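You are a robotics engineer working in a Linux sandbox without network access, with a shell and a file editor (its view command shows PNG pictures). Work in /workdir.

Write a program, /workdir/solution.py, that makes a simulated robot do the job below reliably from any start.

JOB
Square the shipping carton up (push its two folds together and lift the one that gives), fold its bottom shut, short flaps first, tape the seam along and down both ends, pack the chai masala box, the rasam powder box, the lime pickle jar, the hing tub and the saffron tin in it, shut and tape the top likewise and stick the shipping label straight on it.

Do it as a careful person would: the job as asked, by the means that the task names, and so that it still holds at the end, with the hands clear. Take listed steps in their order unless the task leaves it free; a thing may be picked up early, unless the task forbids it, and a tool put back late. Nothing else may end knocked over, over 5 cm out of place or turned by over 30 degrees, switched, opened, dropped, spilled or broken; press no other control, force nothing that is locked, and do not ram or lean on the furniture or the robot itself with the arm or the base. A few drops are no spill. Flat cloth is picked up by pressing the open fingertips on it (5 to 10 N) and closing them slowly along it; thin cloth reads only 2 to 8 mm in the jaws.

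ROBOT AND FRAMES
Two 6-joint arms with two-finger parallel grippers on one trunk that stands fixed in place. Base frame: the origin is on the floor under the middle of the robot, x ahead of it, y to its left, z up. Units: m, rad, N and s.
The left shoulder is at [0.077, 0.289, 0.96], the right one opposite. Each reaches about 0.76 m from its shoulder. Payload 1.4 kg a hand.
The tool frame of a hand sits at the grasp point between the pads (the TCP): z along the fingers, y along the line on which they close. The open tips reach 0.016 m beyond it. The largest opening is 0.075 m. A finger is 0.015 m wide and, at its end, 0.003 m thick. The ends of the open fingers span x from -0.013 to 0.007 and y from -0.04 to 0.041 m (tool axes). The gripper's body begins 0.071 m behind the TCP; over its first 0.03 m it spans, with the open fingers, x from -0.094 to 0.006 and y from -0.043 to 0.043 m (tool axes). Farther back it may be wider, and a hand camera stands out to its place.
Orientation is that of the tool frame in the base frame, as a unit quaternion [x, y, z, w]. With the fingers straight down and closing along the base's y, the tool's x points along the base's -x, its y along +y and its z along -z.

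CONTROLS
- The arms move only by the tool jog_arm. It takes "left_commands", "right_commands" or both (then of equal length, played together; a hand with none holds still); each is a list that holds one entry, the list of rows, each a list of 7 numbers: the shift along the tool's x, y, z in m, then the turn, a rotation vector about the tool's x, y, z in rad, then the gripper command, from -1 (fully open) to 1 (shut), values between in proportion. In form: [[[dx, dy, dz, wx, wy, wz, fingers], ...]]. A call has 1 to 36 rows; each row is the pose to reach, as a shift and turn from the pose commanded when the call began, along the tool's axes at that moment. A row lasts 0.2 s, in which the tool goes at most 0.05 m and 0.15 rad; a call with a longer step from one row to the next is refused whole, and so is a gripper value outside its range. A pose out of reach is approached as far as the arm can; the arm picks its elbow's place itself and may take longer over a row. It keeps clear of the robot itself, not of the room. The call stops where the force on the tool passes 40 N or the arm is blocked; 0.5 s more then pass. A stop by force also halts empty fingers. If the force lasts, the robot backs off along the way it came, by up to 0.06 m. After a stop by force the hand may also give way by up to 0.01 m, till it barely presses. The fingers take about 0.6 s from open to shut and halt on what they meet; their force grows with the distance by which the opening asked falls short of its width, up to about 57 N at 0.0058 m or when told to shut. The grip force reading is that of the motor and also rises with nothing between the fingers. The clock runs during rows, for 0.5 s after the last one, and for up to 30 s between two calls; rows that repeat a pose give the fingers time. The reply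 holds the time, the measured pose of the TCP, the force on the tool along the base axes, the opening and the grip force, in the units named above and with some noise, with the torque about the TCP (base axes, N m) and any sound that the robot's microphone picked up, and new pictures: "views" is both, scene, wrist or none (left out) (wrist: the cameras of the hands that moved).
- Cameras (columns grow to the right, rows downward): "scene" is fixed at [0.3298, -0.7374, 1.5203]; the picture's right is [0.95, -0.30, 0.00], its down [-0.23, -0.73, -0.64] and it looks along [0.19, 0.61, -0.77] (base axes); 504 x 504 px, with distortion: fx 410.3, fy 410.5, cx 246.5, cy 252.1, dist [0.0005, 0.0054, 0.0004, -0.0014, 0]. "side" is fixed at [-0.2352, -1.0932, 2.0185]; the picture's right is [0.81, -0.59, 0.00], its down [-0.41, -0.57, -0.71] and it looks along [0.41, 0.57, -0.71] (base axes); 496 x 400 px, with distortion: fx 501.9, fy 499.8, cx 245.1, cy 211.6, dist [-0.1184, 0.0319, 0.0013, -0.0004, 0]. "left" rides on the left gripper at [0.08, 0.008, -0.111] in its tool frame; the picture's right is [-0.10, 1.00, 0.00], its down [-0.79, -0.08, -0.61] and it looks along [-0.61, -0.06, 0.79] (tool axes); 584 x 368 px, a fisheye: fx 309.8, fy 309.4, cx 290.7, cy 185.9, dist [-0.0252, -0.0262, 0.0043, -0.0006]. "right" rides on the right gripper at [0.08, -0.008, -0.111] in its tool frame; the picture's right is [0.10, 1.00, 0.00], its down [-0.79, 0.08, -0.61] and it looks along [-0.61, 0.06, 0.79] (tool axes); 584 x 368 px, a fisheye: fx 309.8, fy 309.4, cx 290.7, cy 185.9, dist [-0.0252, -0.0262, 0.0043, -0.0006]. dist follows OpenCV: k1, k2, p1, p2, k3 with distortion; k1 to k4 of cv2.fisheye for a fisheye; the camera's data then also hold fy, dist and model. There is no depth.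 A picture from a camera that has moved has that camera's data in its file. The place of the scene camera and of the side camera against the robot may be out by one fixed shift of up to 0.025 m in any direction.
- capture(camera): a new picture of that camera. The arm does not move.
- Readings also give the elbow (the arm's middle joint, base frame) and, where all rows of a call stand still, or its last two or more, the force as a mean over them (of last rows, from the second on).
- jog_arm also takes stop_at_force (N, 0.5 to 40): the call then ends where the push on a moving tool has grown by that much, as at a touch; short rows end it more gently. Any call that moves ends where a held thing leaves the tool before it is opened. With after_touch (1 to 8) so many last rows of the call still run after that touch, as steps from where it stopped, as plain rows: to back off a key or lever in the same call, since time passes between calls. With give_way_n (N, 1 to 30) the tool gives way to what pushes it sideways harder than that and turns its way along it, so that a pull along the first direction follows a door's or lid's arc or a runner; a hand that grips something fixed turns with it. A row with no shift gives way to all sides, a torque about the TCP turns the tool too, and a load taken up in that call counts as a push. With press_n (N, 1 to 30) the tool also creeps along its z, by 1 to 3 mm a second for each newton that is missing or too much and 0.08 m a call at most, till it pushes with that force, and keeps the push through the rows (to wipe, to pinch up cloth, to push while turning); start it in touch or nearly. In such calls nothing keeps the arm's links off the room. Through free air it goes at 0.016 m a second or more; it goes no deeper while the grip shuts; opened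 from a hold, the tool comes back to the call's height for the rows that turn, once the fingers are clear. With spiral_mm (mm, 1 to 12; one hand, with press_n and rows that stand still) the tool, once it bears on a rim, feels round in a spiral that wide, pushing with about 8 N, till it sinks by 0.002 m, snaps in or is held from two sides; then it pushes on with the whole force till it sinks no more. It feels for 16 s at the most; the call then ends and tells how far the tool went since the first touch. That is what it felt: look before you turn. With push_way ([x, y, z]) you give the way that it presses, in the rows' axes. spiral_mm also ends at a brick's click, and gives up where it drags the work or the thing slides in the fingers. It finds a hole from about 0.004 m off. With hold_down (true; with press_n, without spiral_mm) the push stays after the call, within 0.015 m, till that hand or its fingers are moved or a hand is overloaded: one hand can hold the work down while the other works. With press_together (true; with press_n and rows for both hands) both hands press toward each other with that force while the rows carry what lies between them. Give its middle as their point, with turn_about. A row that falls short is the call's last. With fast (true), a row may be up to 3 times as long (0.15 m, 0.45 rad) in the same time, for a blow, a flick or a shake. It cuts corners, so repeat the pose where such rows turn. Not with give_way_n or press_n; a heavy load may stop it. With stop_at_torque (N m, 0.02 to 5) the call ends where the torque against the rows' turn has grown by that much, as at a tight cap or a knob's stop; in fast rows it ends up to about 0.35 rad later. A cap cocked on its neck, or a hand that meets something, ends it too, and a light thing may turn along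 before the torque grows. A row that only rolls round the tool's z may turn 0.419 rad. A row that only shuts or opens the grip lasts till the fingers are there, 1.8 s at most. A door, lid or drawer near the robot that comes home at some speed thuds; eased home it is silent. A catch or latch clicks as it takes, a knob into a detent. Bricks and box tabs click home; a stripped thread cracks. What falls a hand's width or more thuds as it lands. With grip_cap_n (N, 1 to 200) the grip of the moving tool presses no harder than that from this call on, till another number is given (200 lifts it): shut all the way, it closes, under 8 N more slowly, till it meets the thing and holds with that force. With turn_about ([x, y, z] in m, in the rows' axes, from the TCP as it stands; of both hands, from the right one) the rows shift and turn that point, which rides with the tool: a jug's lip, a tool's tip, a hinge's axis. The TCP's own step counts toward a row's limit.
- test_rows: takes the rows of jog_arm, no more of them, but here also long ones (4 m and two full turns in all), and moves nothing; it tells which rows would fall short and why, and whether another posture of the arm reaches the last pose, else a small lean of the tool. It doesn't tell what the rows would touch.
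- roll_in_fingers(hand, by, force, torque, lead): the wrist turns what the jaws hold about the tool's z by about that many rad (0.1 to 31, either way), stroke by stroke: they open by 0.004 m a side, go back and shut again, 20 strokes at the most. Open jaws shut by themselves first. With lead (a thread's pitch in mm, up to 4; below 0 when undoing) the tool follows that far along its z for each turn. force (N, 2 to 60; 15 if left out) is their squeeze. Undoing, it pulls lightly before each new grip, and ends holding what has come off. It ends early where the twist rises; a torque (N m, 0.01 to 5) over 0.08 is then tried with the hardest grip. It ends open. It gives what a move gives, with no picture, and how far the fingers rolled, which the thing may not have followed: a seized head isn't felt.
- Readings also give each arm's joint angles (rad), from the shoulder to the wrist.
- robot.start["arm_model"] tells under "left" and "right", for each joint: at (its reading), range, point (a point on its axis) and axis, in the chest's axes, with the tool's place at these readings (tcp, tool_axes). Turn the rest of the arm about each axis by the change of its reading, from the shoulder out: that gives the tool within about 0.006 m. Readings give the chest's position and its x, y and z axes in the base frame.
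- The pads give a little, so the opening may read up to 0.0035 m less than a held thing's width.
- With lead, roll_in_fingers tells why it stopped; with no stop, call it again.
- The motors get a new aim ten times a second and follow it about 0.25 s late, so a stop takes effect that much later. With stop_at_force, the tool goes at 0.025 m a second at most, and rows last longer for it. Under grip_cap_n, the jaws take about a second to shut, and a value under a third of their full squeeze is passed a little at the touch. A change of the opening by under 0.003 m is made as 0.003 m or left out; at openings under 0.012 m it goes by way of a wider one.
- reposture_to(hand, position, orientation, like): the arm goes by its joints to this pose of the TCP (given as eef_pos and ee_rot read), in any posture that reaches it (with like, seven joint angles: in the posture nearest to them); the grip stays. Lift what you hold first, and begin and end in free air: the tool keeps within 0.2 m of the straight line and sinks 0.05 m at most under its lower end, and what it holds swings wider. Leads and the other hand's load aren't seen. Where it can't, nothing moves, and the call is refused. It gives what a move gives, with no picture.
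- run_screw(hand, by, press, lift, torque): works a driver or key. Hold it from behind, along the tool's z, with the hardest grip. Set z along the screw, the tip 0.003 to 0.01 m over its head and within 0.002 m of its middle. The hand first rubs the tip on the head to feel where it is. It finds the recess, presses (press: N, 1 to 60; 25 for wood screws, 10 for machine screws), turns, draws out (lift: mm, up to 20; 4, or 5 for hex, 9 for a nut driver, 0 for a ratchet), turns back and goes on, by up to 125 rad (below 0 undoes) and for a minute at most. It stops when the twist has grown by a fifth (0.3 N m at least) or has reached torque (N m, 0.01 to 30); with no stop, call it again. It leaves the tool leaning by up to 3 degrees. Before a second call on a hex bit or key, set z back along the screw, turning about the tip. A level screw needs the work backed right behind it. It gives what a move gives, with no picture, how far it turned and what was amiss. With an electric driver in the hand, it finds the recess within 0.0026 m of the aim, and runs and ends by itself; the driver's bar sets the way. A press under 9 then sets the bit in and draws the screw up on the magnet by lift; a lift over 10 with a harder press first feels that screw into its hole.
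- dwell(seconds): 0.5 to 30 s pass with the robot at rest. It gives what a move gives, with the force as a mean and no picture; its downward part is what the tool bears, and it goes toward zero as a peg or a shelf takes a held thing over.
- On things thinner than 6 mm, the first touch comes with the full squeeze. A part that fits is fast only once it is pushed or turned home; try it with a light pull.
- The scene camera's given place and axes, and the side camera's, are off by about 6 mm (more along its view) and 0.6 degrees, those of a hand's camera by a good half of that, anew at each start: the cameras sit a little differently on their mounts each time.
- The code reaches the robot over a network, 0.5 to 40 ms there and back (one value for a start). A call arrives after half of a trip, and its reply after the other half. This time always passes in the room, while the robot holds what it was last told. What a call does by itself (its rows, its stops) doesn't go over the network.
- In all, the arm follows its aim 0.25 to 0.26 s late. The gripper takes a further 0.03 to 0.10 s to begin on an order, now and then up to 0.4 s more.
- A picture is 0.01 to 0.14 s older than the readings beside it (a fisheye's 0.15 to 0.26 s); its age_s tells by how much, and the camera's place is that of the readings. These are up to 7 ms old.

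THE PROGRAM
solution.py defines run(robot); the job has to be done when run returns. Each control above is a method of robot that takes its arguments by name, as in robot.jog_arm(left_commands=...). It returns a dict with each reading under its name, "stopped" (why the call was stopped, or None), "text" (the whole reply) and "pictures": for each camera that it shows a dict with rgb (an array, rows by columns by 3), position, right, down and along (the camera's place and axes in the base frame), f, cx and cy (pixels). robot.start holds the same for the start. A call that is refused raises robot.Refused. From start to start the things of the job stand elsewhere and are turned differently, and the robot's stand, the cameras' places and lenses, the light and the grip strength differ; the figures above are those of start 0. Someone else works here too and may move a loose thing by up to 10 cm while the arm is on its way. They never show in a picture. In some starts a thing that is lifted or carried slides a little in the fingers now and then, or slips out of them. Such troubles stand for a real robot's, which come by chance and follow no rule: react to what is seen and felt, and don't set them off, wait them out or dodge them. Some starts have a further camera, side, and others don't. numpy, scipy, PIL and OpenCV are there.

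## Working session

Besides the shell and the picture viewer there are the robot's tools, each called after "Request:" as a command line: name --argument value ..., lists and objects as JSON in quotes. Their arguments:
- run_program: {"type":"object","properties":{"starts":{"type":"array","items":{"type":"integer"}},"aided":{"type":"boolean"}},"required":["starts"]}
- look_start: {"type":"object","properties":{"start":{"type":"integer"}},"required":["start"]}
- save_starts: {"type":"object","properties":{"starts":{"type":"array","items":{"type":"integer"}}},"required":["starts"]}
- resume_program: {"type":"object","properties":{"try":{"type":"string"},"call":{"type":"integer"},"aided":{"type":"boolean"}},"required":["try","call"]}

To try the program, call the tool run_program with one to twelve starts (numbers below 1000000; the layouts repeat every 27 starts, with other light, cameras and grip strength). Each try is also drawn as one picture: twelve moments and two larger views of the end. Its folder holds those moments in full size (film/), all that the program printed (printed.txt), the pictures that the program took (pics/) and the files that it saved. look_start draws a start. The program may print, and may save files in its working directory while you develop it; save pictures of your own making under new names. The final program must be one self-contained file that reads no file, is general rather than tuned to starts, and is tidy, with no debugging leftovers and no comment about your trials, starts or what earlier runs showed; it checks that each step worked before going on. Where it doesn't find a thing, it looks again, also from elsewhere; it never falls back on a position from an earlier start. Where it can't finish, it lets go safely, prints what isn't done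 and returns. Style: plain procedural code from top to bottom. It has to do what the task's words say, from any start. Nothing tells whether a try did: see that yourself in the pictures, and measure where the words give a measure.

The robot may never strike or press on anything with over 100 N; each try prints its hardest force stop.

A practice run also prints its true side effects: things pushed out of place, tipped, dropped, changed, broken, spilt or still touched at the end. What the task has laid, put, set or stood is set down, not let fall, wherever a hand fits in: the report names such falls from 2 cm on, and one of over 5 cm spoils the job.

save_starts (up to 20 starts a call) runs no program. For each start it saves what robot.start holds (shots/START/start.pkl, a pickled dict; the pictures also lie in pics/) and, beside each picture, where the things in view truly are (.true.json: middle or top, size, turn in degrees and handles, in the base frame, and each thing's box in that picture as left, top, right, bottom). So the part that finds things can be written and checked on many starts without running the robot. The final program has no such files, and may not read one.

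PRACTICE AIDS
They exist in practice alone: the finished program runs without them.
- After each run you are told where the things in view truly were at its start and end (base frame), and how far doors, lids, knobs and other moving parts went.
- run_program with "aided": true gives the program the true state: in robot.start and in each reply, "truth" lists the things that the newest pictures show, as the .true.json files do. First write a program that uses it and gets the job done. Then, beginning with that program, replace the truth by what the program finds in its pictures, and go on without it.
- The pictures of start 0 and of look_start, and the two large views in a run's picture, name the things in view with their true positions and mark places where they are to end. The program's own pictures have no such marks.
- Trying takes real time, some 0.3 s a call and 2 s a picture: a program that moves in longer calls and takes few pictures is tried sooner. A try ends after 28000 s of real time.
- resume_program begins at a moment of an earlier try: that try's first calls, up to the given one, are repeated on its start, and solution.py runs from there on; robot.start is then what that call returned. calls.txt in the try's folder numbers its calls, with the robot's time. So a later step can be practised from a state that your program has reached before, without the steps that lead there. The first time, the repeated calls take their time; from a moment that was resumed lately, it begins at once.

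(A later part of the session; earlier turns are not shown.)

```bash
cd /workdir; ls; ls dev tools; wc -l dev/*.py
```

```text
cmd
dev
exp1.py
joints.log
pics
runs
shots
solution.py
start0
tools
v
dev:
__pycache__
calib.py
dbg.py
folding.py
geo.py
gunlib.py
motion.py
space.py
tipping.py
vision.py

tools:
design.py
drawballs.py
earsearch.py
errmodel.py
gunsearch.py
jl.py
last.sh
mont.py
ortho.py
p.sh
plan.py
pnp.py
s1.py
t.py
test_adj.py
test_flat.py
tipsearch.py
up.py
   53 dev/calib.py
   40 dev/dbg.py
   52 dev/folding.py
  134 dev/geo.py
   14 dev/gunlib.py
  253 dev/motion.py
  115 dev/space.py
   48 dev/tipping.py
  192 dev/vision.py
  901 total
```

```bash
cd /workdir; cat dev/geo.py dev/motion.py
```

```text
import math
import numpy as np
import cv2
from scipy.spatial.transform import Rotation as Rot

np.set_printoptions(precision=4, suppress=True, linewidth=160)
X, Y, Z = np.eye(3)
deg = math.radians


def V(*a):
    return np.array(a, float)


def unit(v):
    v = np.asarray(v, float)
    return v / np.linalg.norm(v)


def turned(v):
    return cv2.Rodrigues(np.asarray(v, float))[0]


def rot(axis, angle):
    return turned(unit(axis) * angle)


def rotvec(R):
    return Rot.from_matrix(R).as_rotvec()


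def frame(z, y=None, x=None):
    z = unit(z)
    if y is None:
        y = np.cross(z, x)
    y = unit(y - z * (z @ y))
    return np.column_stack([np.cross(y, z), y, z])


DOWN = frame(-Z, Y)
LIM = np.array([[-2.583, 3.019], [-1.535, 2.059], [0.035, 3.054], [-1.535, 1.535], [0.035, 3.106], [-2.059, 2.059]])


def ik(hand, p, R):
    s = 1.0 if hand == 'right' else -1.0
    w = p + R @ V(-0.044, 0, -0.1663) - V(0.06, -0.3 * s, 0.96)
    a = math.atan2(w[1], w[0])
    L = rot(Z, -a) @ R
    yaw = math.asin(max(-1, min(1, L[1, 2])))
    pitch = math.atan2(-L[2, 2], L[0, 2])
    if pitch < -math.pi / 2:
        pitch += 2 * math.pi
    M = (rot(Y, pitch) @ rot(Z, yaw)).T @ L
    roll = math.atan2(M[2, 1], M[1, 1])
    r = math.hypot(w[0], w[1]) - 0.02 - 0.074 * math.cos(pitch)
    h = w[2] + 0.074 * math.sin(pitch)
    l1, l2, d = 0.264, 0.25224, math.hypot(r, h)
    c = (d * d - l1 * l1 - l2 * l2) / (2 * l1 * l2)
    e = math.acos(max(-1, min(1, c)))
    q2 = math.atan2(r, h) - math.atan2(l2 * math.sin(e), l1 + l2 * math.cos(e))
    q3 = e + 0.24017
    q4 = pitch - q2 - (q3 - math.pi / 2)
    q = V(s * a, q2, q3, q4, math.pi / 2 - s * yaw, s * roll)
    margin = min((q - LIM[:, 0]).min(), (LIM[:, 1] - q).min(), e if c < 1 else (l1 + l2 - d) * 10)
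    return q, margin


def fk(hand, q, jac=False):
    s = 1.0 if hand == 'right' else -1.0
    p, R = V(0.06, -0.3 * s, 0.96), np.eye(3)
    pts, axes = [], []
    for off, ax, a in ((V(0, 0, 0), s * Z, q[0]), (V(0.02, 0, 0), Y, q[1]), (V(0, 0, 0.264), Y, q[2] - math.pi / 2),
                       (V(0.245, 0, 0.06), Y, q[3]), (V(0.074, 0, 0), -s * Z, q[4] - math.pi / 2), (V(0, 0, 0), s * X, q[5])):
        p = p + R @ off
        pts.append(p)
        axes.append(R @ ax)
        R = R @ rot(ax, a)
    p, R = p + R @ V(0.1663, 0, -0.044), R @ np.column_stack([-Z, Y, X])
    if jac:
        return p, R, np.hstack([np.cross(axes, p - np.array(pts)), axes]).T, pts
    return p, R




def cam_of(pic):
    """Camera record: place, axes (columns right, down, along) and lens."""
    A = np.column_stack([pic['right'], pic['down'], pic['along']]).astype(float)
    u, _, vt = np.linalg.svd(A)
    return dict(p=np.array(pic['position'], float), R=u @ vt, f=V(pic['f'], pic.get('fy', pic['f'])), c=V(pic['cx'], pic['cy']),
                k=np.array(pic.get('dist', [0] * 5), float), fish=pic.get('model') == 'fisheye', rgb=pic.get('rgb'))


def project(cam, P):
    Q = (np.asarray(P, float) - cam['p']) @ cam['R']
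    k = cam['k']
    if cam['fish']:
        r = np.hypot(Q[..., 0], Q[..., 1]) + 1e-12
        t = np.arctan2(r, Q[..., 2])
        u = np.minimum(t, 1.45) ** 2
        xy = Q[..., :2] * (t * (1 + u * (k[0] + u * (k[1] + u * (k[2] + u * k[3])))) / r)[..., None]
    else:
        w = np.maximum(Q[..., 2], 1e-3)
        x, y = Q[..., 0] / w, Q[..., 1] / w
        u = np.minimum(x * x + y * y, 1.5)
        g = 1 + u * (k[0] + u * (k[1] + u * k[4]))
        xy = np.stack([x * g + 2 * k[2] * x * y + k[3] * (u + 2 * x * x), y * g + k[2] * (u + 2 * y * y) + 2 * k[3] * x * y], -1)
    return xy * cam['f'] + cam['c']


def rays(cam, px):
    xy = (np.asarray(px, float) - cam['c']) / cam['f']
    k = cam['k']
    if cam['fish']:
        r = np.hypot(xy[..., 0], xy[..., 1]) + 1e-12
        t = r.copy()
        for _ in range(8):
            u = np.minimum(t, 1.45) ** 2
            t = r / (1 + u * (k[0] + u * (k[1] + u * (k[2] + u * k[3]))))
        d = np.concatenate([xy * (np.sin(t) / r)[..., None], np.cos(t)[..., None]], -1)
    else:
        x, y = xy[..., 0], xy[..., 1]
        for _ in range(8):
            u = x * x + y * y
            g = 1 + u * (k[0] + u * (k[1] + u * k[4]))
            x, y = (xy[..., 0] - 2 * k[2] * x * y - k[3] * (u + 2 * x * x)) / g, (xy[..., 1] - k[2] * (u + 2 * y * y) - 2 * k[3] * x * y) / g
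        d = np.stack([x, y, np.ones_like(x)], -1)
        d /= np.linalg.norm(d, axis=-1, keepdims=True)
    return d @ cam['R'].T


def on_plane(cam, px, z):
    d = rays(cam, px)
    return cam['p'] + d * ((z - cam['p'][2]) / d[..., 2])[..., None]
from geo import *

HANDS = ('left', 'right')
SLACK = V(0.0063, 0.004, 0.009, 0.014, 0.015, 0.017)
SLACK_BY_LOAD = V(0, 0.019, 0.006, 0.009, 0.018, 0)
STIFF = V(80, 80, 80, 10, 10, 10)
BACKLASH = V(0.003, 0.0015, 0.0005, 0.0015, 0.003, 0.004)
# One arm's unknowns: joint offsets (6), sag (4), shift and turn of its root (6), shift and turn of its camera (6).
ARM_MEAN = np.r_[np.zeros(6), 0.008, 0.0, 0.012, 0.012, np.zeros(12)]
ARM_SPREAD = np.r_[0.012, 0.015, 0.02, 0.04, 0.04, 0.03, 0.008, 0.015, 0.01, 0.01, [0.008] * 3, [0.01] * 3, [0.003] * 3, [0.007] * 3]


class State:
    pass


G = State()
LOG = open('joints.log', 'a')  # dev


def begin(robot):
    G.robot, G.r, G.n = robot, robot.start, 0
    G.cmd, G.q, G.way, G.bias, G.grip, G.arm, G.load, G.mount, G.fixed, G.cast, G.push, G.point, G.held, G.blocks = ({} for _ in range(14))
    for h in HANDS:
        G.arm[h], G.load[h], G.grip[h], G.way[h] = ARM_MEAN.copy(), None, -1.0, np.zeros(6)
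        G.point[h], G.held[h] = Z * 0.016, np.zeros((0, 4))
        cam, (p, R) = cam_of(G.r['pictures'][h]), read_pose(h)
        G.mount[h] = (R.T @ (cam['p'] - p), R.T @ cam['R'])
        resync(h)


def read_pose(h):
    return np.array(G.r[h + '_eef_pos'], float), Rot.from_quat(G.r[h + '_ee_rot']).as_matrix()


def weight(h, q):
    """Rough torques of the arm's own weight on its joints."""
    p, R, J, _ = fk(h, q, True)
    F = -Z * 11.8
    t = J.T @ np.r_[F, np.cross(R @ V(-0.04, 0, -0.12), F)]
    upper, fore = 0.264 * math.sin(q[1]), 0.176 * math.sin(q[1] + q[2] - 0.24)
    return V(0, (t[1] + 19.1 * upper + 12.8 * fore) / 8, (t[2] + 12.8 * fore) / 4, t[3], t[4], 0)


def unseen(h, q, way, arm):
    """What the joints truly stand beyond their readings: offsets, sag and backlash."""
    return arm[:6] + np.r_[0, arm[6:10], 0] * weight(h, q) - BACKLASH * way


def root(h):
    return V(0.06, 0.3 if h == 'left' else -0.3, 0.96)


def place_of(h, q, arm=None):
    arm = G.arm[h] if arm is None else arm
    p, R = fk(h, q)
    B = turned(arm[13:16])
    return root(h) + B @ (p - root(h)) + arm[10:13], B @ R


def solve(h, p, R):
    B = turned(G.arm[h][13:16])
    return ik(h, root(h) + B.T @ (p - G.arm[h][10:13] - root(h)), B.T @ R)


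def joints(h):
    q = ik(h, *read_pose(h))[0]
    return q + unseen(h, q, G.way[h], G.arm[h])


def pose(h):
    return place_of(h, joints(h))


def aim(h):
    return place_of(h, G.q[h])


def resync(h):
    G.cmd[h], G.q[h], G.way[h], G.bias[h], G.push[h] = read_pose(h), joints(h), np.zeros(6), np.zeros(6), np.zeros(3)


def eye(h, p, R, arm=None):
    """Place and axes of a hand's camera when the tool stands at p, R."""
    arm = G.arm[h] if arm is None else arm
    return p + R @ (G.mount[h][0] + arm[16:19]), R @ turned(arm[19:22]) @ G.mount[h][1]


def view(name):
    """The newest picture of a camera, with its calibrated place."""
    cam = cam_of(G.r['pictures'][name])
    if name in HANDS:
        cam['p'], cam['R'] = eye(name, *pose(name))
        cam['q'], cam['way'] = ik(name, *read_pose(name))[0], G.way[name]
    elif name in G.fixed:
        cam['p'], cam['R'] = G.fixed[name]
    cam['name'] = name
    return cam


def lead(h, q, way, push):
    """How far the joints' aims must lead to overcome friction, to bear the load and to push with the fingertips."""
    p, R, J, _ = fk(h, q, True)
    wrench = np.r_[push, np.cross(R @ G.point[h], push)]
    if G.load[h]:
        F = Z * G.load[h][0] * 9.81
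        wrench += np.r_[F, np.cross(R @ G.load[h][1], F)]
    torque, own = J.T @ wrench, weight(h, q)
    borne = np.abs(own - torque / V(1, 8, 4, 1, 1, 1))
    return torque / STIFF + (SLACK + SLACK_BY_LOAD * borne) * way - V(0, 0.001, 0.001, 0.002, 0, 0) - V(0, 0.003, 0, 0, 0.01, 0) * own


def between(a, b, t):
    return a[0] + (b[0] - a[0]) * t, a[1] @ turned(rotvec(a[1].T @ b[1]) * t)


def span(a, b, step, turn):
    return max(1, math.ceil(np.linalg.norm(b[0] - a[0]) / step - 1e-6), math.ceil(np.linalg.norm(rotvec(a[1].T @ b[1])) / turn - 1e-6))


def go(ways, step=0.035, turn=0.12, **kw):
    """ways: {hand: [(p, R[, grip[, push]]), ...]}; the hands pass their way points together."""
    last = {h: (*aim(h), G.grip[h], G.push[h]) for h in ways}
    track = {h: [] for h in ways}
    for i in range(max(len(w) for w in ways.values())):
        nxt = {}
        for h, w in ways.items():
            e = w[min(i, len(w) - 1)]
            nxt[h] = (*e, *last[h][len(e):])
        n = max(span(last[h], nxt[h], step, turn) for h in ways)
        for h in ways:
            for k in range(1, n + 1):
                q, m = solve(h, *between(last[h], nxt[h], k / n))
                if m < 0.03 and k == n:
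                    print('   !! reach', h, i, round(m, 3), q.round(2), nxt[h][0])
                track[h].append((q, nxt[h][2], last[h][3] + (nxt[h][3] - last[h][3]) * k / n))
        last = nxt
    return drive(track, **kw)


def drive(track, push=None, **kw):
    """Plays tracks of (joints, grip[, push]), with the aims led by the joints' friction and the sag under load."""
    steps, prev = [], dict(G.cmd)
    way, q0 = dict(G.way), dict(G.q)
    count = len(next(iter(track.values())))
    for i in range(count):
        now = {}
        for h in track:
            q, g, F = (*track[h][i], G.push[h])[:3]
            if push and h in push:
                F = G.push[h] + (push[h] - G.push[h]) * (i + 1) / count
            way[h] = np.clip(way[h] + (q - q0[h]) / 0.004, -1, 1)
            G.bias[h] = G.bias[h] * np.exp(-np.abs(q - q0[h]) / 0.12 - np.abs(q - q0[h]).max() / 0.5)
            q0[h] = q
            qc = q - unseen(h, q, way[h], G.arm[h]) + G.bias[h] + lead(h, q, way[h], F)
            qc = np.clip(qc, LIM[:, 0] + V(0.01, 0.01, 0.26, 0.01, 0.03, 0.01), LIM[:, 1] - V(0.01, 0.01, 0.01, 0.01, 0.03, 0.01))
            now[h] = (fk(h, qc), g, q, way[h], F)
        n = max(span(prev[h], now[h][0], 0.048, 0.145) for h in track)
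        for k in range(1, n + 1):
            steps.append({h: (between(prev[h], now[h][0], k / n), *now[h][1:]) for h in track})
        prev = {h: now[h][0] for h in track}
    views = kw.pop('views', None)
    for i in range(0, len(steps), 36):
        part, args = steps[i:i + 36], {}
        for h in track:
            p0, R0 = G.cmd[h]
            args[h + '_commands'] = [[[*map(float, R0.T @ (s[h][0][0] - p0)), *map(float, rotvec(R0.T @ s[h][0][1])), float(s[h][1])] for s in part]]
        if views and i + 36 >= len(steps):
            args['views'] = views
        G.r = G.robot.jog_arm(**args, **kw)
        G.n += 1
        for h in track:
            G.cmd[h], G.grip[h], G.q[h], G.way[h], G.push[h] = part[-1][h]
            LOG.write(repr((G.n, h, G.q[h].tolist(), G.way[h].tolist(), ik(h, *G.cmd[h])[0].tolist(), ik(h, *read_pose(h))[0].tolist(), G.push[h].tolist(), bool(G.load[h]), G.r[h + '_force'])) + '\n'); LOG.flush()  # dev
        if G.r['stopped'] or 'out of reach' in G.r['text']:
            print('   stopped:', G.r['stopped'], [l for l in G.r['text'].split('\n') if 'out of reach' in l])
            if G.r['stopped']:
                for h in track:
                    resync(h)
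                break
        known = ('stops so far', 't:', 'left_', 'right_', 'chest', 'left joints', 'right joints')
        extra = [l for l in G.r['text'].split('\n') if not l.startswith(known)]
        if extra:
            print('   note', G.n, extra)
    return G.r


def settle(*hands, tries=2, tol=0.002):
    """Nudges the joints until the readings agree with the aims."""
    for _ in range(tries):
        track = {}
        for h in hands:
            e = G.q[h] - joints(h)
            a, b = aim(h), pose(h)
            if np.linalg.norm(a[0] - b[0]) < tol and np.abs(e).max() < 0.012:
                continue
            big = np.abs(e) > V(0.0015, 0.0015, 0.002, 0.003, 0.004, 0.008)
            same = big & (np.sign(e) == np.sign(G.way[h]))
            G.bias[h] = G.bias[h] + np.where(same, e, 0.5 * e * big)
            G.way[h] = np.where(big & ~same, np.sign(e), G.way[h])
            track[h] = [(G.q[h], G.grip[h])] * 2
        if not track:
            break
        drive(track)


def move(h, p=None, R=None, g=None, **kw):
    a = aim(h)
    return go({h: [(a[0] if p is None else p, a[1] if R is None else R, G.grip[h] if g is None else g)]}, **kw)


def shift(h, d, **kw):
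    return move(h, aim(h)[0] + np.asarray(d, float), **kw)


def fingers(h, g, **kw):
    return drive({h: [(G.q[h], g)] * 2}, **kw)


def bear(push, rows=3, **kw):
    """Stays in place while the hands' pushes change to {hand: force}."""
    return drive({h: [(G.q[h], G.grip[h])] * rows for h in push}, push, **kw)


def snap(name):
    G.n += 1
    G.r = {**G.r, **G.robot.capture(camera=name)}
    return view(name)


def dwell(t):
    G.n += 1
    G.r = G.robot.dwell(seconds=t)


def lean(heading, tilt, roll=0.0):
    """Tool axes: fingers tilted from straight down toward a heading, then rolled (degrees)."""
    return rot(Z, deg(heading)) @ rot(Y, -deg(tilt)) @ DOWN @ rot(Z, deg(roll))


def heading(h, p):
    return math.degrees(math.atan2(p[1] - (0.3 if h == 'left' else -0.3), p[0] - 0.06))


def tip(p, R, *g):
    return (np.asarray(p, float) - R[:, 2] * 0.016, R, *g)


def swing(goals, grip=None, rate=0.11, hold=0, **kw):
    """Goes by the joints to {hand: (p, R)}."""
    end = {h: solve(h, *g[:2])[0] for h, g in goals.items()}
    n = 1 + int(max(np.abs(end[h] - G.q[h]).max() for h in end) / rate)
    return drive({h: [(G.q[h] + (end[h] - G.q[h]) * min(1, i / n), G.grip[h] if grip is None else grip) for i in range(1, n + hold + 1)] for h in end}, **kw)
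```

```bash
cd /workdir; cat dev/space.py dev/dbg.py dev/folding.py dev/gunlib.py dev/tipping.py dev/calib.py
```

```text
from motion import *

TABLE = 0.74
# Balls (x, y, z, radius in the tool's frame) that make up a finger, and the rest of the hand.
FINGER = np.array([(.003, .001, .012, .004), (-.009, .001, .012, .004), (.002, .003, -.008, .005), (-.018, .003, -.008, .005),
                   (0, .007, -.032, .008), (-.017, .007, -.032, .008), (-.034, .007, -.032, .008),
                   (-.004, .011, -.058, .011), (-.028, .011, -.058, .011), (-.052, .011, -.058, .011), (-.08, .011, -.07, .012)])
PALM = np.array([(x, y, -.09, .02) for x in (-.014, -.044, -.074) for y in (-.026, 0, .026)] +
                [(-.044, 0, -.125, .034), (-.044, 0, -.166, .04), (.02, 0, -.14, .01), (.052, 0, -.128, .01), (.085, 0, -.116, .019)])


def balls(h, q, width=None):
    """Centres and radii of balls that cover an arm and what it holds; the first 22 are the fingers."""
    width = 0.0375 * (1 - G.grip[h]) if width is None else width
    p, R, J, at = fk(h, q, True)
    finger = FINGER + V(0, width / 2, 0, 0)
    hand = np.vstack([finger, finger * V(1, -1, 1, 1), PALM, G.held[h]])
    up = J[3:, 4] * (1 if h == 'left' else -1)
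    arm = [(*(at[4] + up * .05), .035), (*at[3], .042), (*at[2], .052)]
    arm += [(*(at[2] + (at[3] - at[2]) * t), .042) for t in (.2, .4, .6, .8)]
    arm = np.array(arm)
    P = np.vstack([p + hand[:, :3] @ R.T, arm[:, :3]])
    return root(h) + (P - root(h)) @ turned(G.arm[h][13:16]).T + G.arm[h][10:13], np.r_[hand[:, 3], arm[:, 3]]


def block(centre, yaw, size):
    return np.asarray(centre, float), rot(Z, yaw), np.asarray(size, float) / 2


def gaps(P, r, blocks):
    """Each ball's distance from the nearest block."""
    best = np.full(len(P), 1.0)
    for c, A, half in blocks:
        d = np.abs((P - c) @ A) - half
        best = np.minimum(best, np.linalg.norm(np.maximum(d, 0), axis=1) + np.minimum(d.max(1), 0))
    return best - r


def other(h):
    return HANDS[1 - HANDS.index(h)]


def room(h, q, skip=(), width=None, mate=None, first=0):
    """An arm's distance from the things that are known, and from the other arm's balls."""
    P, r = (a[first:] for a in balls(h, q, width))
    gap = gaps(P, r, [b for name, b in G.blocks.items() if name not in skip]).min()
    if mate is not None:
        gap = min(gap, (np.linalg.norm(P[:, None] - mate[0], axis=2) - r[:, None] - mate[1]).min())
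    return gap


def rate(h, poses, skip=(), width=None, mate=None, first=0):
    """The least joint margin and the least room over some poses of a hand."""
    solved = [solve(h, *e[:2]) for e in poses]
    margin = min(m for q, m in solved)
    return margin, min(room(h, q, skip, width, mate, first) for q, m in solved) if margin > 0 else -1.0


def strides(way, pace):
    out = []
    for a, b in zip(way, way[1:]):
        n = 1 + int(np.abs(b - a).max() / pace)
        out += [a + (b - a) * i / n for i in range(1, n + 1)]
    return out


def route(h, goal, width, mate):
    """Joint way points to a goal that keep clear of everything; the roomiest that was found."""
    start = G.q[h]
    ends = [(q, room(h, q, (), width, mate)) for q in (start, goal)]

    def lack(way, worst):
        most = 0.0
        steps = strides(way, 0.07)
        for q in steps[1::3] + steps[::3] + steps[2::3]:
            need = min(0.03, *(gap - 0.003 + 0.04 * np.abs(q - e).max() for e, gap in ends))
            most = max(most, need - room(h, q, (), width, mate))
            if most >= worst:
                break
        return most

    best = (lack([start, goal], 9), [start, goal])
    rng = np.random.default_rng(0)
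    for i in range(250):
        if best[0] <= 0:
            break
        spread, vias = 0.03 + i * 0.001, []
        for t in ((0.5,), (0.0, 1.0), (0.2, 0.8))[i % 3]:
            p, R = place_of(h, start + (goal - start) * t)
            d = rng.normal(0, spread, 3) * V(0.6, 0.6, 0.7)
            p = p + V(d[0], d[1], abs(d[2]) + spread / 2) - R[:, 2] * spread * rng.random()
            vias += [q for q, m in (solve(h, p, between((p, R), (p, lean(heading(h, p), 45)), k)[1]) for k in (0, 0.15, 0.3, 0.6)) if m > 0.05][:1]
        way = [start, *vias, goal]
        best = min(best, (lack(way, best[0]), way), key=lambda e: e[0])
    if best[0] > 0:
        print('   !! route', h, round(best[0], 3), [round(e[1], 3) for e in ends])
    return best[1]


def travel(goals, grip=None, pace=0.11, hold=1, **kw):
    """Takes the hands by their joints to {hand: (p, R)}, round what is in the way."""
    end = {h: solve(h, *g[:2])[0] for h, g in goals.items()}
    grips = {h: G.grip[h] if grip is None else grip for h in end}
    width = {h: 0.0375 * (1 - min(grips[h], G.grip[h])) for h in end}
    if len(end) == 2:
        ways = {h: strides(route(h, end[h], width[h], None), pace) for h in end}
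        n = max(map(len, ways.values()))
        ways = {h: [w[min(i, len(w) - 1)] for i in range(n + hold)] for h, w in ways.items()}
        apart = [room('left', a, G.blocks, width['left'], balls('right', b, width['right'])) for a, b in zip(ways['left'], ways['right'])]
        if min(apart) > min(0.04, apart[0] - 0.005, apart[-1] - 0.005):
            return drive({h: [(q, grips[h]) for q in ways[h]] for h in end}, **kw)
    for h in sorted(end, key=lambda h: -room(h, end[h], G.blocks, width[h], balls(other(h), G.q[other(h)]))):
        way = strides(route(h, end[h], width[h], balls(other(h), G.q[other(h)])), pace)
        drive({h: [(q, grips[h]) for q in way + way[-1:] * hold]}, **kw)
    return G.r
from calib import *
import pickle, os, glob
def report(h, tag=''):
    p, R = pose(h); a=aim(h)
    print(f'[{G.n} {G.r.get("t",0):.0f}s]', tag, h[0], 'p', p.round(3), 'err', ((p - a[0]) * 1000).round(0), 'rot', np.degrees(rotvec(R @ a[1].T)).round(1),
          'F', G.r[h + '_force'], 'w', G.r[h + '_width'], G.r[h + '_grasp_force'])
def things():
    t=G.r.get('truth') or []
    if isinstance(t,dict): t=t.get('things',t)
    return {x['name']:x for x in t}
def angles(tag='',names=('shipping carton',)):
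    T=things()
    print(f'[{G.n} {G.r.get("t",0):.0f}s]',tag, ' '.join(f"{n[16:].replace(' flap','').replace('bottom','B').replace('top','T')}={t['now']:.0f}" for n,t in sorted(T.items()) if 'now' in t),
          *[f"{n[-6:]}:{t.get('centre')} yaw {t.get('yaw')} tilt {t.get('tilt')}" for n,t in T.items() if n in names])
def ckpt(name):
    d={k:v for k,v in G.__dict__.items() if k not in('robot',)}
    pickle.dump(d,open(f'ck_{name}.pkl','wb')); print('== ckpt',name,'call',G.n)
def restore(robot,run,name):
    d=pickle.load(open(glob.glob(f'/workdir/runs/{run}/ck_{name}.pkl')[0],'rb'))
    G.push={h:np.zeros(3) for h in HANDS}; G.point={h:Z*.016 for h in HANDS}; G.held={h:np.zeros((0,4)) for h in HANDS}; G.blocks={}; G.__dict__.update(d); G.robot=robot
    if int(run[:3])<36: G.bias={h:np.zeros(6) for h in HANDS}
    if robot and 'left_eef_pos' not in G.r: dwell(0.5)
def peek(h, target, campos, up=12, zmin=0.775):
    """tool pose with the camera at campos and the target a little above the picture's middle"""
    best=None
    for r in range(0,360,10):
        d=unit(np.asarray(target)-campos); C=frame(d,Y if abs(d[1])<.9 else X)@rot(Z,deg(r))@rot(X,-deg(up))
        R=C@G.mount[h][1].T; p=campos-R@G.mount[h][0]
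        q,m=solve(h,p,R)
        low=min((p+R@V(*c))[2]-rr for c,rr in (((0,0,.016),.005),((-.044,0,-.095),.05),((.083,0,-.118),.022),((-.044,0,-.166),.045)))
        s=min(m,0.3)-0.05*np.abs(q-G.q[h]).max()
        if low>zmin and m>.03 and (best is None or s>best[0]): best=(s,p,R)
    if best is None: print('no peek',campos)
    return best and best[1:]
def world5():
    B=G.blocks
    B['table']=block((.6,-.2,.70),0,(.66,1.25,.08)); B['wall']=block((.5,.48,1),0,(2,.1,2)); B['stand']=block((0,0,.83),0,(.26,.9,.1))
    B['poster']=block((.8,-.3,.9),0,(.2,.42,.32)); B['feeder']=block((.62,.14,.778),0,(.14,.12,.076)); B['gun']=block((.487,-.526,.769),deg(10),(.307,.125,.058))
    for n,c,s in (('chai',(.479,.19),(.06,.06,.075)),('rasam',(.322,.137),(.06,.04,.075)),('jar',(.588,.282),(.052,.052,.07)),('hing',(.658,.027),(.04,.04,.062)),('saf',(.469,.352),(.046,.046,.036))):
        B[n]=block((*c,TABLE+s[2]/2),0,s)
from tipping import *
def short_pose(h,c,psi,ph,a,pitch,d=.06,out=0.0,dv=0.0,roll=0):
    """c: middle of the rim"""
    A=rot(Z,psi); s=SIDE[h]; f=deg(ph); n=V(0,s*math.cos(f),math.sin(f)); t=V(0,-s*math.sin(f),math.cos(f))
    return tip(c+A@(V(dv,s*.12,-.004)+t*d+n*(.006+out)), A@lean(-90*s,a,roll)@rot(X,deg(pitch)*s*(1 if roll==0 else -1)))
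def long_pose(h,c,psi,side,ph,a,pitch,d=.06,out=0.0,du=0.0,roll=0):
    """side +1: far flap. out>0: outer face, <0: inner face"""
    A=rot(Z,psi); s=SIDE[h]; f=deg(ph); n=V(side*math.cos(f),0,math.sin(f)); t=V(-side*math.sin(f),0,math.cos(f))
    return tip(c+A@(V(side*.085,du,0)+t*d+n*out), A@lean(-90*s,a,roll)@rot(X,deg(pitch)*s*(1 if roll==0 else -1)))
def both(L,**kw): go({h:[s[h] for s in L] for h in HANDS},**kw)
def tube():
    snap('side'); T=things(); snap('scene'); T.update(things())
    l,r=(V(*T[f'shipping carton {n} wall']['centre']) for n in HANDS); c=(l+r)/2+Z*.051
    return c, math.atan2((l-r)[1],(l-r)[0])-math.pi/2
def short_push(h,c,psi,ph,M,d=.06,**k):
    s=SIDE[h]; f=deg(ph); n=rot(Z,psi)@V(0,s*math.cos(f),math.sin(f))
    return (*short_pose(h,c,psi,ph,d=d,**k),1.0,-n*M/d)
def panel(mid,along,up,length,height):
    return mid+up*height/2, np.column_stack([along,np.cross(up,along),up]), V(length,.004,height)/2
def sides(c,psi,skew=0.0):
    """name: (hinge middle, outward normal, length); skew = short walls' turn against square"""
    v,u=rot(Z,psi)@X,rot(Z,psi)@Y; w,n=rot(Z,psi+skew)@X,rot(Z,psi+skew)@Y
    return {'left':(c+u*.12-Z*.004,n,.17),'right':(c-u*.12-Z*.004,-n,.17),'far':(c+w*.085,v,.24),'near':(c-w*.085,-v,.24)}
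def set_tube(c,psi,skew=0.0,**ang):
    G.blocks.pop('carton',None)
    for k,(m,n,L) in sides(c,psi,skew).items():
        f=deg(ang.get(k,0)); al=np.cross(Z,n)
        G.blocks['wall '+k]=panel(m,al,-Z,L,m[2]-TABLE); G.blocks['flap '+k]=panel(m,al,Z*math.cos(f)-n*math.sin(f),L,.085)
def tube():
    snap('side'); T=things(); snap('scene'); T.update(things())
    l,r=(V(*T[f'shipping carton {n} wall']['centre']) for n in HANDS); c=(l+r)/2+Z*.051
    return c, math.atan2((l-r)[1],(l-r)[0])-math.pi/2, deg(T['shipping carton left wall']['now']-90)
def pinch_pose(name,c,psi,skew,ph,extra=0.0,pitch=20,d=.06,dv=0.0,g=1.0,down=0.0):
    m,n,L=sides(c,psi,skew)[name]; s=SIDE[name]; w=np.cross(n,Z)*s
    B=np.column_stack([w,np.cross(Z,w),Z])
    return (*tip(m+w*dv+rot(w,s*deg(ph))@Z*d, rot(w,s*deg(ph+extra))@B@lean(0,pitch)),g,-Z*down)
def bridge_pose(h,c,psi,up,u=-.072,dv=0.0,pitch=0,a=50,F=0):
    s=SIDE[h]; A=rot(Z,psi); R=A@rot(Y,-deg(pitch))@lean(-90*s,a,180)
    return c+A@V(dv,s*u,up)-R@V(-.013,0,.016),R,1.0,-Z*F
def long_pinch(h,c,psi,ph,extra,a,roll,u,d=.06,g=1.0,down=0.0):
    s=SIDE[h]; A=rot(Z,psi)
    return (*tip(c+A@(V(.087,s*u,0)+rot(Y,-deg(ph))@Z*d),A@rot(Y,-deg(ph+extra))@lean(-90*s,a,roll)),g,-Z*down)
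GUN_BALLS=np.array([(x,-.019,0,.017) for x in (-.14,-.11,-.08,-.05,-.02)]+[(.039+.028*math.cos(a),.008+.028*math.sin(a),z,.026) for a in np.arange(6)*1.047 for z in (-.006,.006)]+[(.1415,-.0505,z,.012) for z in (-.018,0,.018)]+[(.105,-.03,z,.018) for z in (-.012,.012)])
def carry_gun(h,g,m=.56):
    G.load[h]=(m,g[1].T@(V(.02,-.005,0)-g[0])); G.point[h]=g[1].T@(ROLLER-g[0]); G.held[h]=np.column_stack([(GUN_BALLS[:,:3]-g[0])@g[1],GUN_BALLS[:,3]])
def unload(h):
    G.load[h]=None; G.point[h]=Z*.016; G.held[h]=np.zeros((0,4))
def long_push(h,c,psi,side,ph,M,a,pitch,d=.06,out=0.0,du=0.0,roll=0):
    f=deg(ph); n=rot(Z,psi)@V(side*math.cos(f),0,math.sin(f))
    return (*long_pose(h,c,psi,side,ph,a,pitch,d,out+.006,du,roll),1.0,-n*M/d)
def hold_pose(c,psi,u,up,F=0,g=-1.0,a=42,dv=0.0,yaw=0):
    A=rot(Z,psi); return (*tip(c+A@V(dv,u,.002+up),A@lean(-90+yaw,a)),g,-Z*F)
from dbg import *
ROLLER=V(.1415,-.0505,0)
def grasp(gx,t,flip):
    R=rot(Y,-deg(t))@DOWN
    if flip: R=R@rot(Z,math.pi)
    return V(gx,-.019,-.003),R
def gun(p,s,psi):
    a=deg(psi); gx=-math.cos(a)*s-math.sin(a)*Z; gy=-math.sin(a)*s+math.cos(a)*Z
    R=np.column_stack([gx,gy,np.cross(gx,gy)]); return p-R@ROLLER,R
def on(o,g,d=0*Z): return o[0]+o[1]@g[0]+d, o[1]@g[1]
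def gunrep(tag):
    t=things().get('red tape gun'); print('   gun',tag,t and {k:t[k] for k in t if k not in('name','box')})
    for n,t in things().items():
        if 'tape' in n and n!='red tape gun': print('   ',t)
from gunlib import *
SIDE={'left':1.0,'right':-1.0}
def clamp_pose(h,c,A,th,o,gap=0.0,a=40,dl=10):
    B=A@rot(Y,deg(th)); s=SIDE[h]
    return tip(c+B@o+A@V(0,s*(.124+gap),0), B@rot(Y,deg(dl-90))@lean(-90*s,a,180))
def tip_over(c,psi,far,low,o,goal,gpsi,F=8):
    A=rot(Z,psi); u=A@Y
    at=lambda c,A,th,gap=0.0,up=0: {h:clamp_pose(h,c+Z*up,A,th,o,gap) for h in HANDS}
    def run(S,**kw): go({h:[s[h] for s in S] for h in HANDS},**kw)
    swing(at(c,A,0,.06,.04),grip=-0.6)
    run([at(c,A,0,.02)]); settle(*HANDS)
    run([at(c,A,0,0)],step=.008); bear({h:-SIDE[h]*F*u for h in HANDS},rows=5,views='scene'); angles('clamped')
    for h in HANDS: report(h)
    S=[]
    for th in (0,15,30,45,60,75,90):
        k=th/90; B=rot(Z,psi+(gpsi-psi)*k)
        p=c+(V(*goal,0)-c)*k; p[2]=TABLE+far*math.sin(deg(th))+low*math.cos(deg(th))+.02
        S.append(at(p,B,th))
    u=B@Y
    run(S[:4],step=.02,turn=.09,views='scene'); angles('45')
    run(S[4:],step=.02,turn=.09,push={h:-SIDE[h]*F*u for h in HANDS},views='scene'); angles('90')
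    for h in HANDS: report(h)
    p[2]-=.024
    run([at(p,B,90)]*2,step=.008,views='scene'); angles('down')
    bear({h:0*u for h in HANDS},rows=4)
    run([at(p,B,90,.03),at(p,B,90,.06,.08)],step=.02,views='scene'); angles('free')
def flap_way(pivot,psi,back,high,goal,gpsi,tau0,tau1,tau2,yaw,roll):
    """pivot: middle of the far lower edge; the upper flap's hinge lies back and high from it."""
    def at(p,ps,th,tau,bend=None,dz=0,off=0,g=1.0):
        A=rot(Z,ps); H=p+A@rot(Y,deg(th))@V(-back,0,high)+Z*dz
        B=A@rot(Y,deg(90-tau)); R=B@rot(Z,deg(yaw))@lean(0,90,roll)
        F=A@rot(Y,deg(90-tau if bend is None else bend))
        return tip(H-F@X*.085+(B@V(.028,0,off) if g>.65 or off else B@X*.014+F@X*.014),R,g)
    a=at(pivot,psi,0,tau0,0,0,.012,-1.0)
    reach=[(a[0]-rot(Z,psi)@X*.06,a[1],-1.0),a]
    pinch=[at(pivot,psi,0,tau0,(90-tau0)*.6,0,.01,.2),at(pivot,psi,0,tau0,None,0,0,.7),at(pivot,psi,0,tau0)]
    drag=[at(pivot+(goal-pivot)*k,psi+(gpsi-psi)*k,th,tau0+(tau1-tau0)*k,None,-.004*k) for k,th in ((.1,4),(.3,12),(.5,21),(.75,32),(1,42))]
    over=[at(goal,gpsi,th,tau1+(tau2-tau1)*(th-42)/48,th+2,-.008,0,g) for th,g in ((48,.6),(55,.4),(62,.2),(70,0),(80,-.2),(88,-.4))]
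    return reach,pinch,drag,over
def raise_by_flap(h,*a):
    reach,pinch,drag,over=flap_way(*a)
    print('margins',[round(rate(h,w,G.blocks.keys()-{'table'})[0],2) for w in (reach,pinch,drag,over)])
    travel({h:reach[0]},grip=-1.0); go({h:reach[1:]},step=.02)
    go({h:pinch+pinch[-1:]*2},step=.008,views='scene'); report(h,'pinch'); angles('pinch')
    go({h:drag},step=.015,views='scene'); report(h); angles('42')
    go({h:over[:3]},step=.012,views='scene'); report(h); angles('62')
    go({h:over[3:]},step=.012,views='scene'); report(h); angles('88')
    go({h:[(aim(h)[0]+Z*.025-X*.01,aim(h)[1],-.8),(aim(h)[0]+Z*.05-X*.03,aim(h)[1],-.8)]},step=.015,views='scene'); angles('free')
from vision import *

# Poses (place, heading, tilt, roll) from which the hands look at the flat carton to calibrate the arms.
SURVEY = {'left': [(0.55, 0.1, 0.91, -20, 20, 30), (0.28, 0.12, 0.92, -30, 0, 90), (0.33, 0.17, 0.91, -110, 50, -10),
                   (0.55, 0.08, 0.99, -60, 70, 80), (0.42, 0.1, 0.94, -20, 70, 70), (0.47, 0.08, 0.92, -10, 60, 60),
                   (0.29, 0.03, 1.0, -90, 60, -70), (0.39, 0.16, 0.94, -100, 50, -110), (0.41, 0.08, 0.94, -110, 10, -120)],
          'right': [(0.33, -0.19, 0.91, -120, 10, -90), (0.46, -0.19, 1.06, 30, 50, 110), (0.31, -0.54, 0.91, 100, 10, 110),
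                    (0.5, -0.44, 0.91, 60, 50, 10), (0.33, -0.35, 0.91, 70, 50, 10), (0.29, -0.4, 0.98, 40, 0, -40),
                    (0.58, -0.31, 1.07, -20, 30, -110), (0.41, -0.39, 0.91, 10, 60, -60), (0.39, -0.39, 0.92, -30, 40, -70)]}


def locate_flat():
    """The flat carton as the fixed camera sees it now, or None."""
    cam = snap('scene')
    flat = find_flat([cam])
    if flat is not None and slot_side(cam, flat) < 0:
        flat[2] += math.pi
    return flat


def place_fixed(name, flat):
    """Corrects a fixed camera's place by its view of the flat carton."""
    cam = snap(name)
    seen = sight_flat(cam, flat)
    if seen:
        A, c = rot(Z, flat[2]), V(*flat[:2], TABLE)
        gap = np.r_[seen[0] - A.T @ (cam['p'] - c), rotvec(seen[1] @ cam['R'].T @ A)]
        W = seen[2].T @ seen[2]
        x = np.linalg.solve(W + np.diag(V(.015, .015, .015, .008, .008, .008) ** -2), W @ gap)
        G.fixed[name] = (cam['p'] + A @ x[:3], turned(A @ x[3:]) @ cam['R'])


def calibrate():
    """Calibrates arms and cameras on the flat carton; returns the carton's place."""
    for name in G.r['pictures']:
        learn_cast(view(name))
    G.watchers = [name for name in G.r['pictures'] if name not in HANDS]
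    flat = locate_flat()
    shots = []
    for i in range(len(SURVEY['left'])):
        swing({h: (V(*SURVEY[h][i][:3]), lean(*SURVEY[h][i][3:])) for h in HANDS}, grip=1.0, hold=2, views='wrist')
        shots += [view(h) for h in HANDS]
    for s in shots:
        s['seen'] = sight_flat(s, flat)
    own = {h: [s for s in shots if s['name'] == h] for h in HANDS}
    flat, rms = adjust(shots, {h: (own[h][0], finger_tip(own[h])) for h in HANDS}, flat)
    print('calibrated', flat, rms, [sum(s['seen'] is not None for s in own[h]) for h in HANDS])
    for h in HANDS:
        resync(h)
    swing({'left': (V(0.3, 0.2, 1.0), lean(-20, 25)), 'right': (V(0.28, -0.42, 1.0), lean(-20, 20))})
    for name in G.watchers:
        place_fixed(name, flat)
    return flat
```

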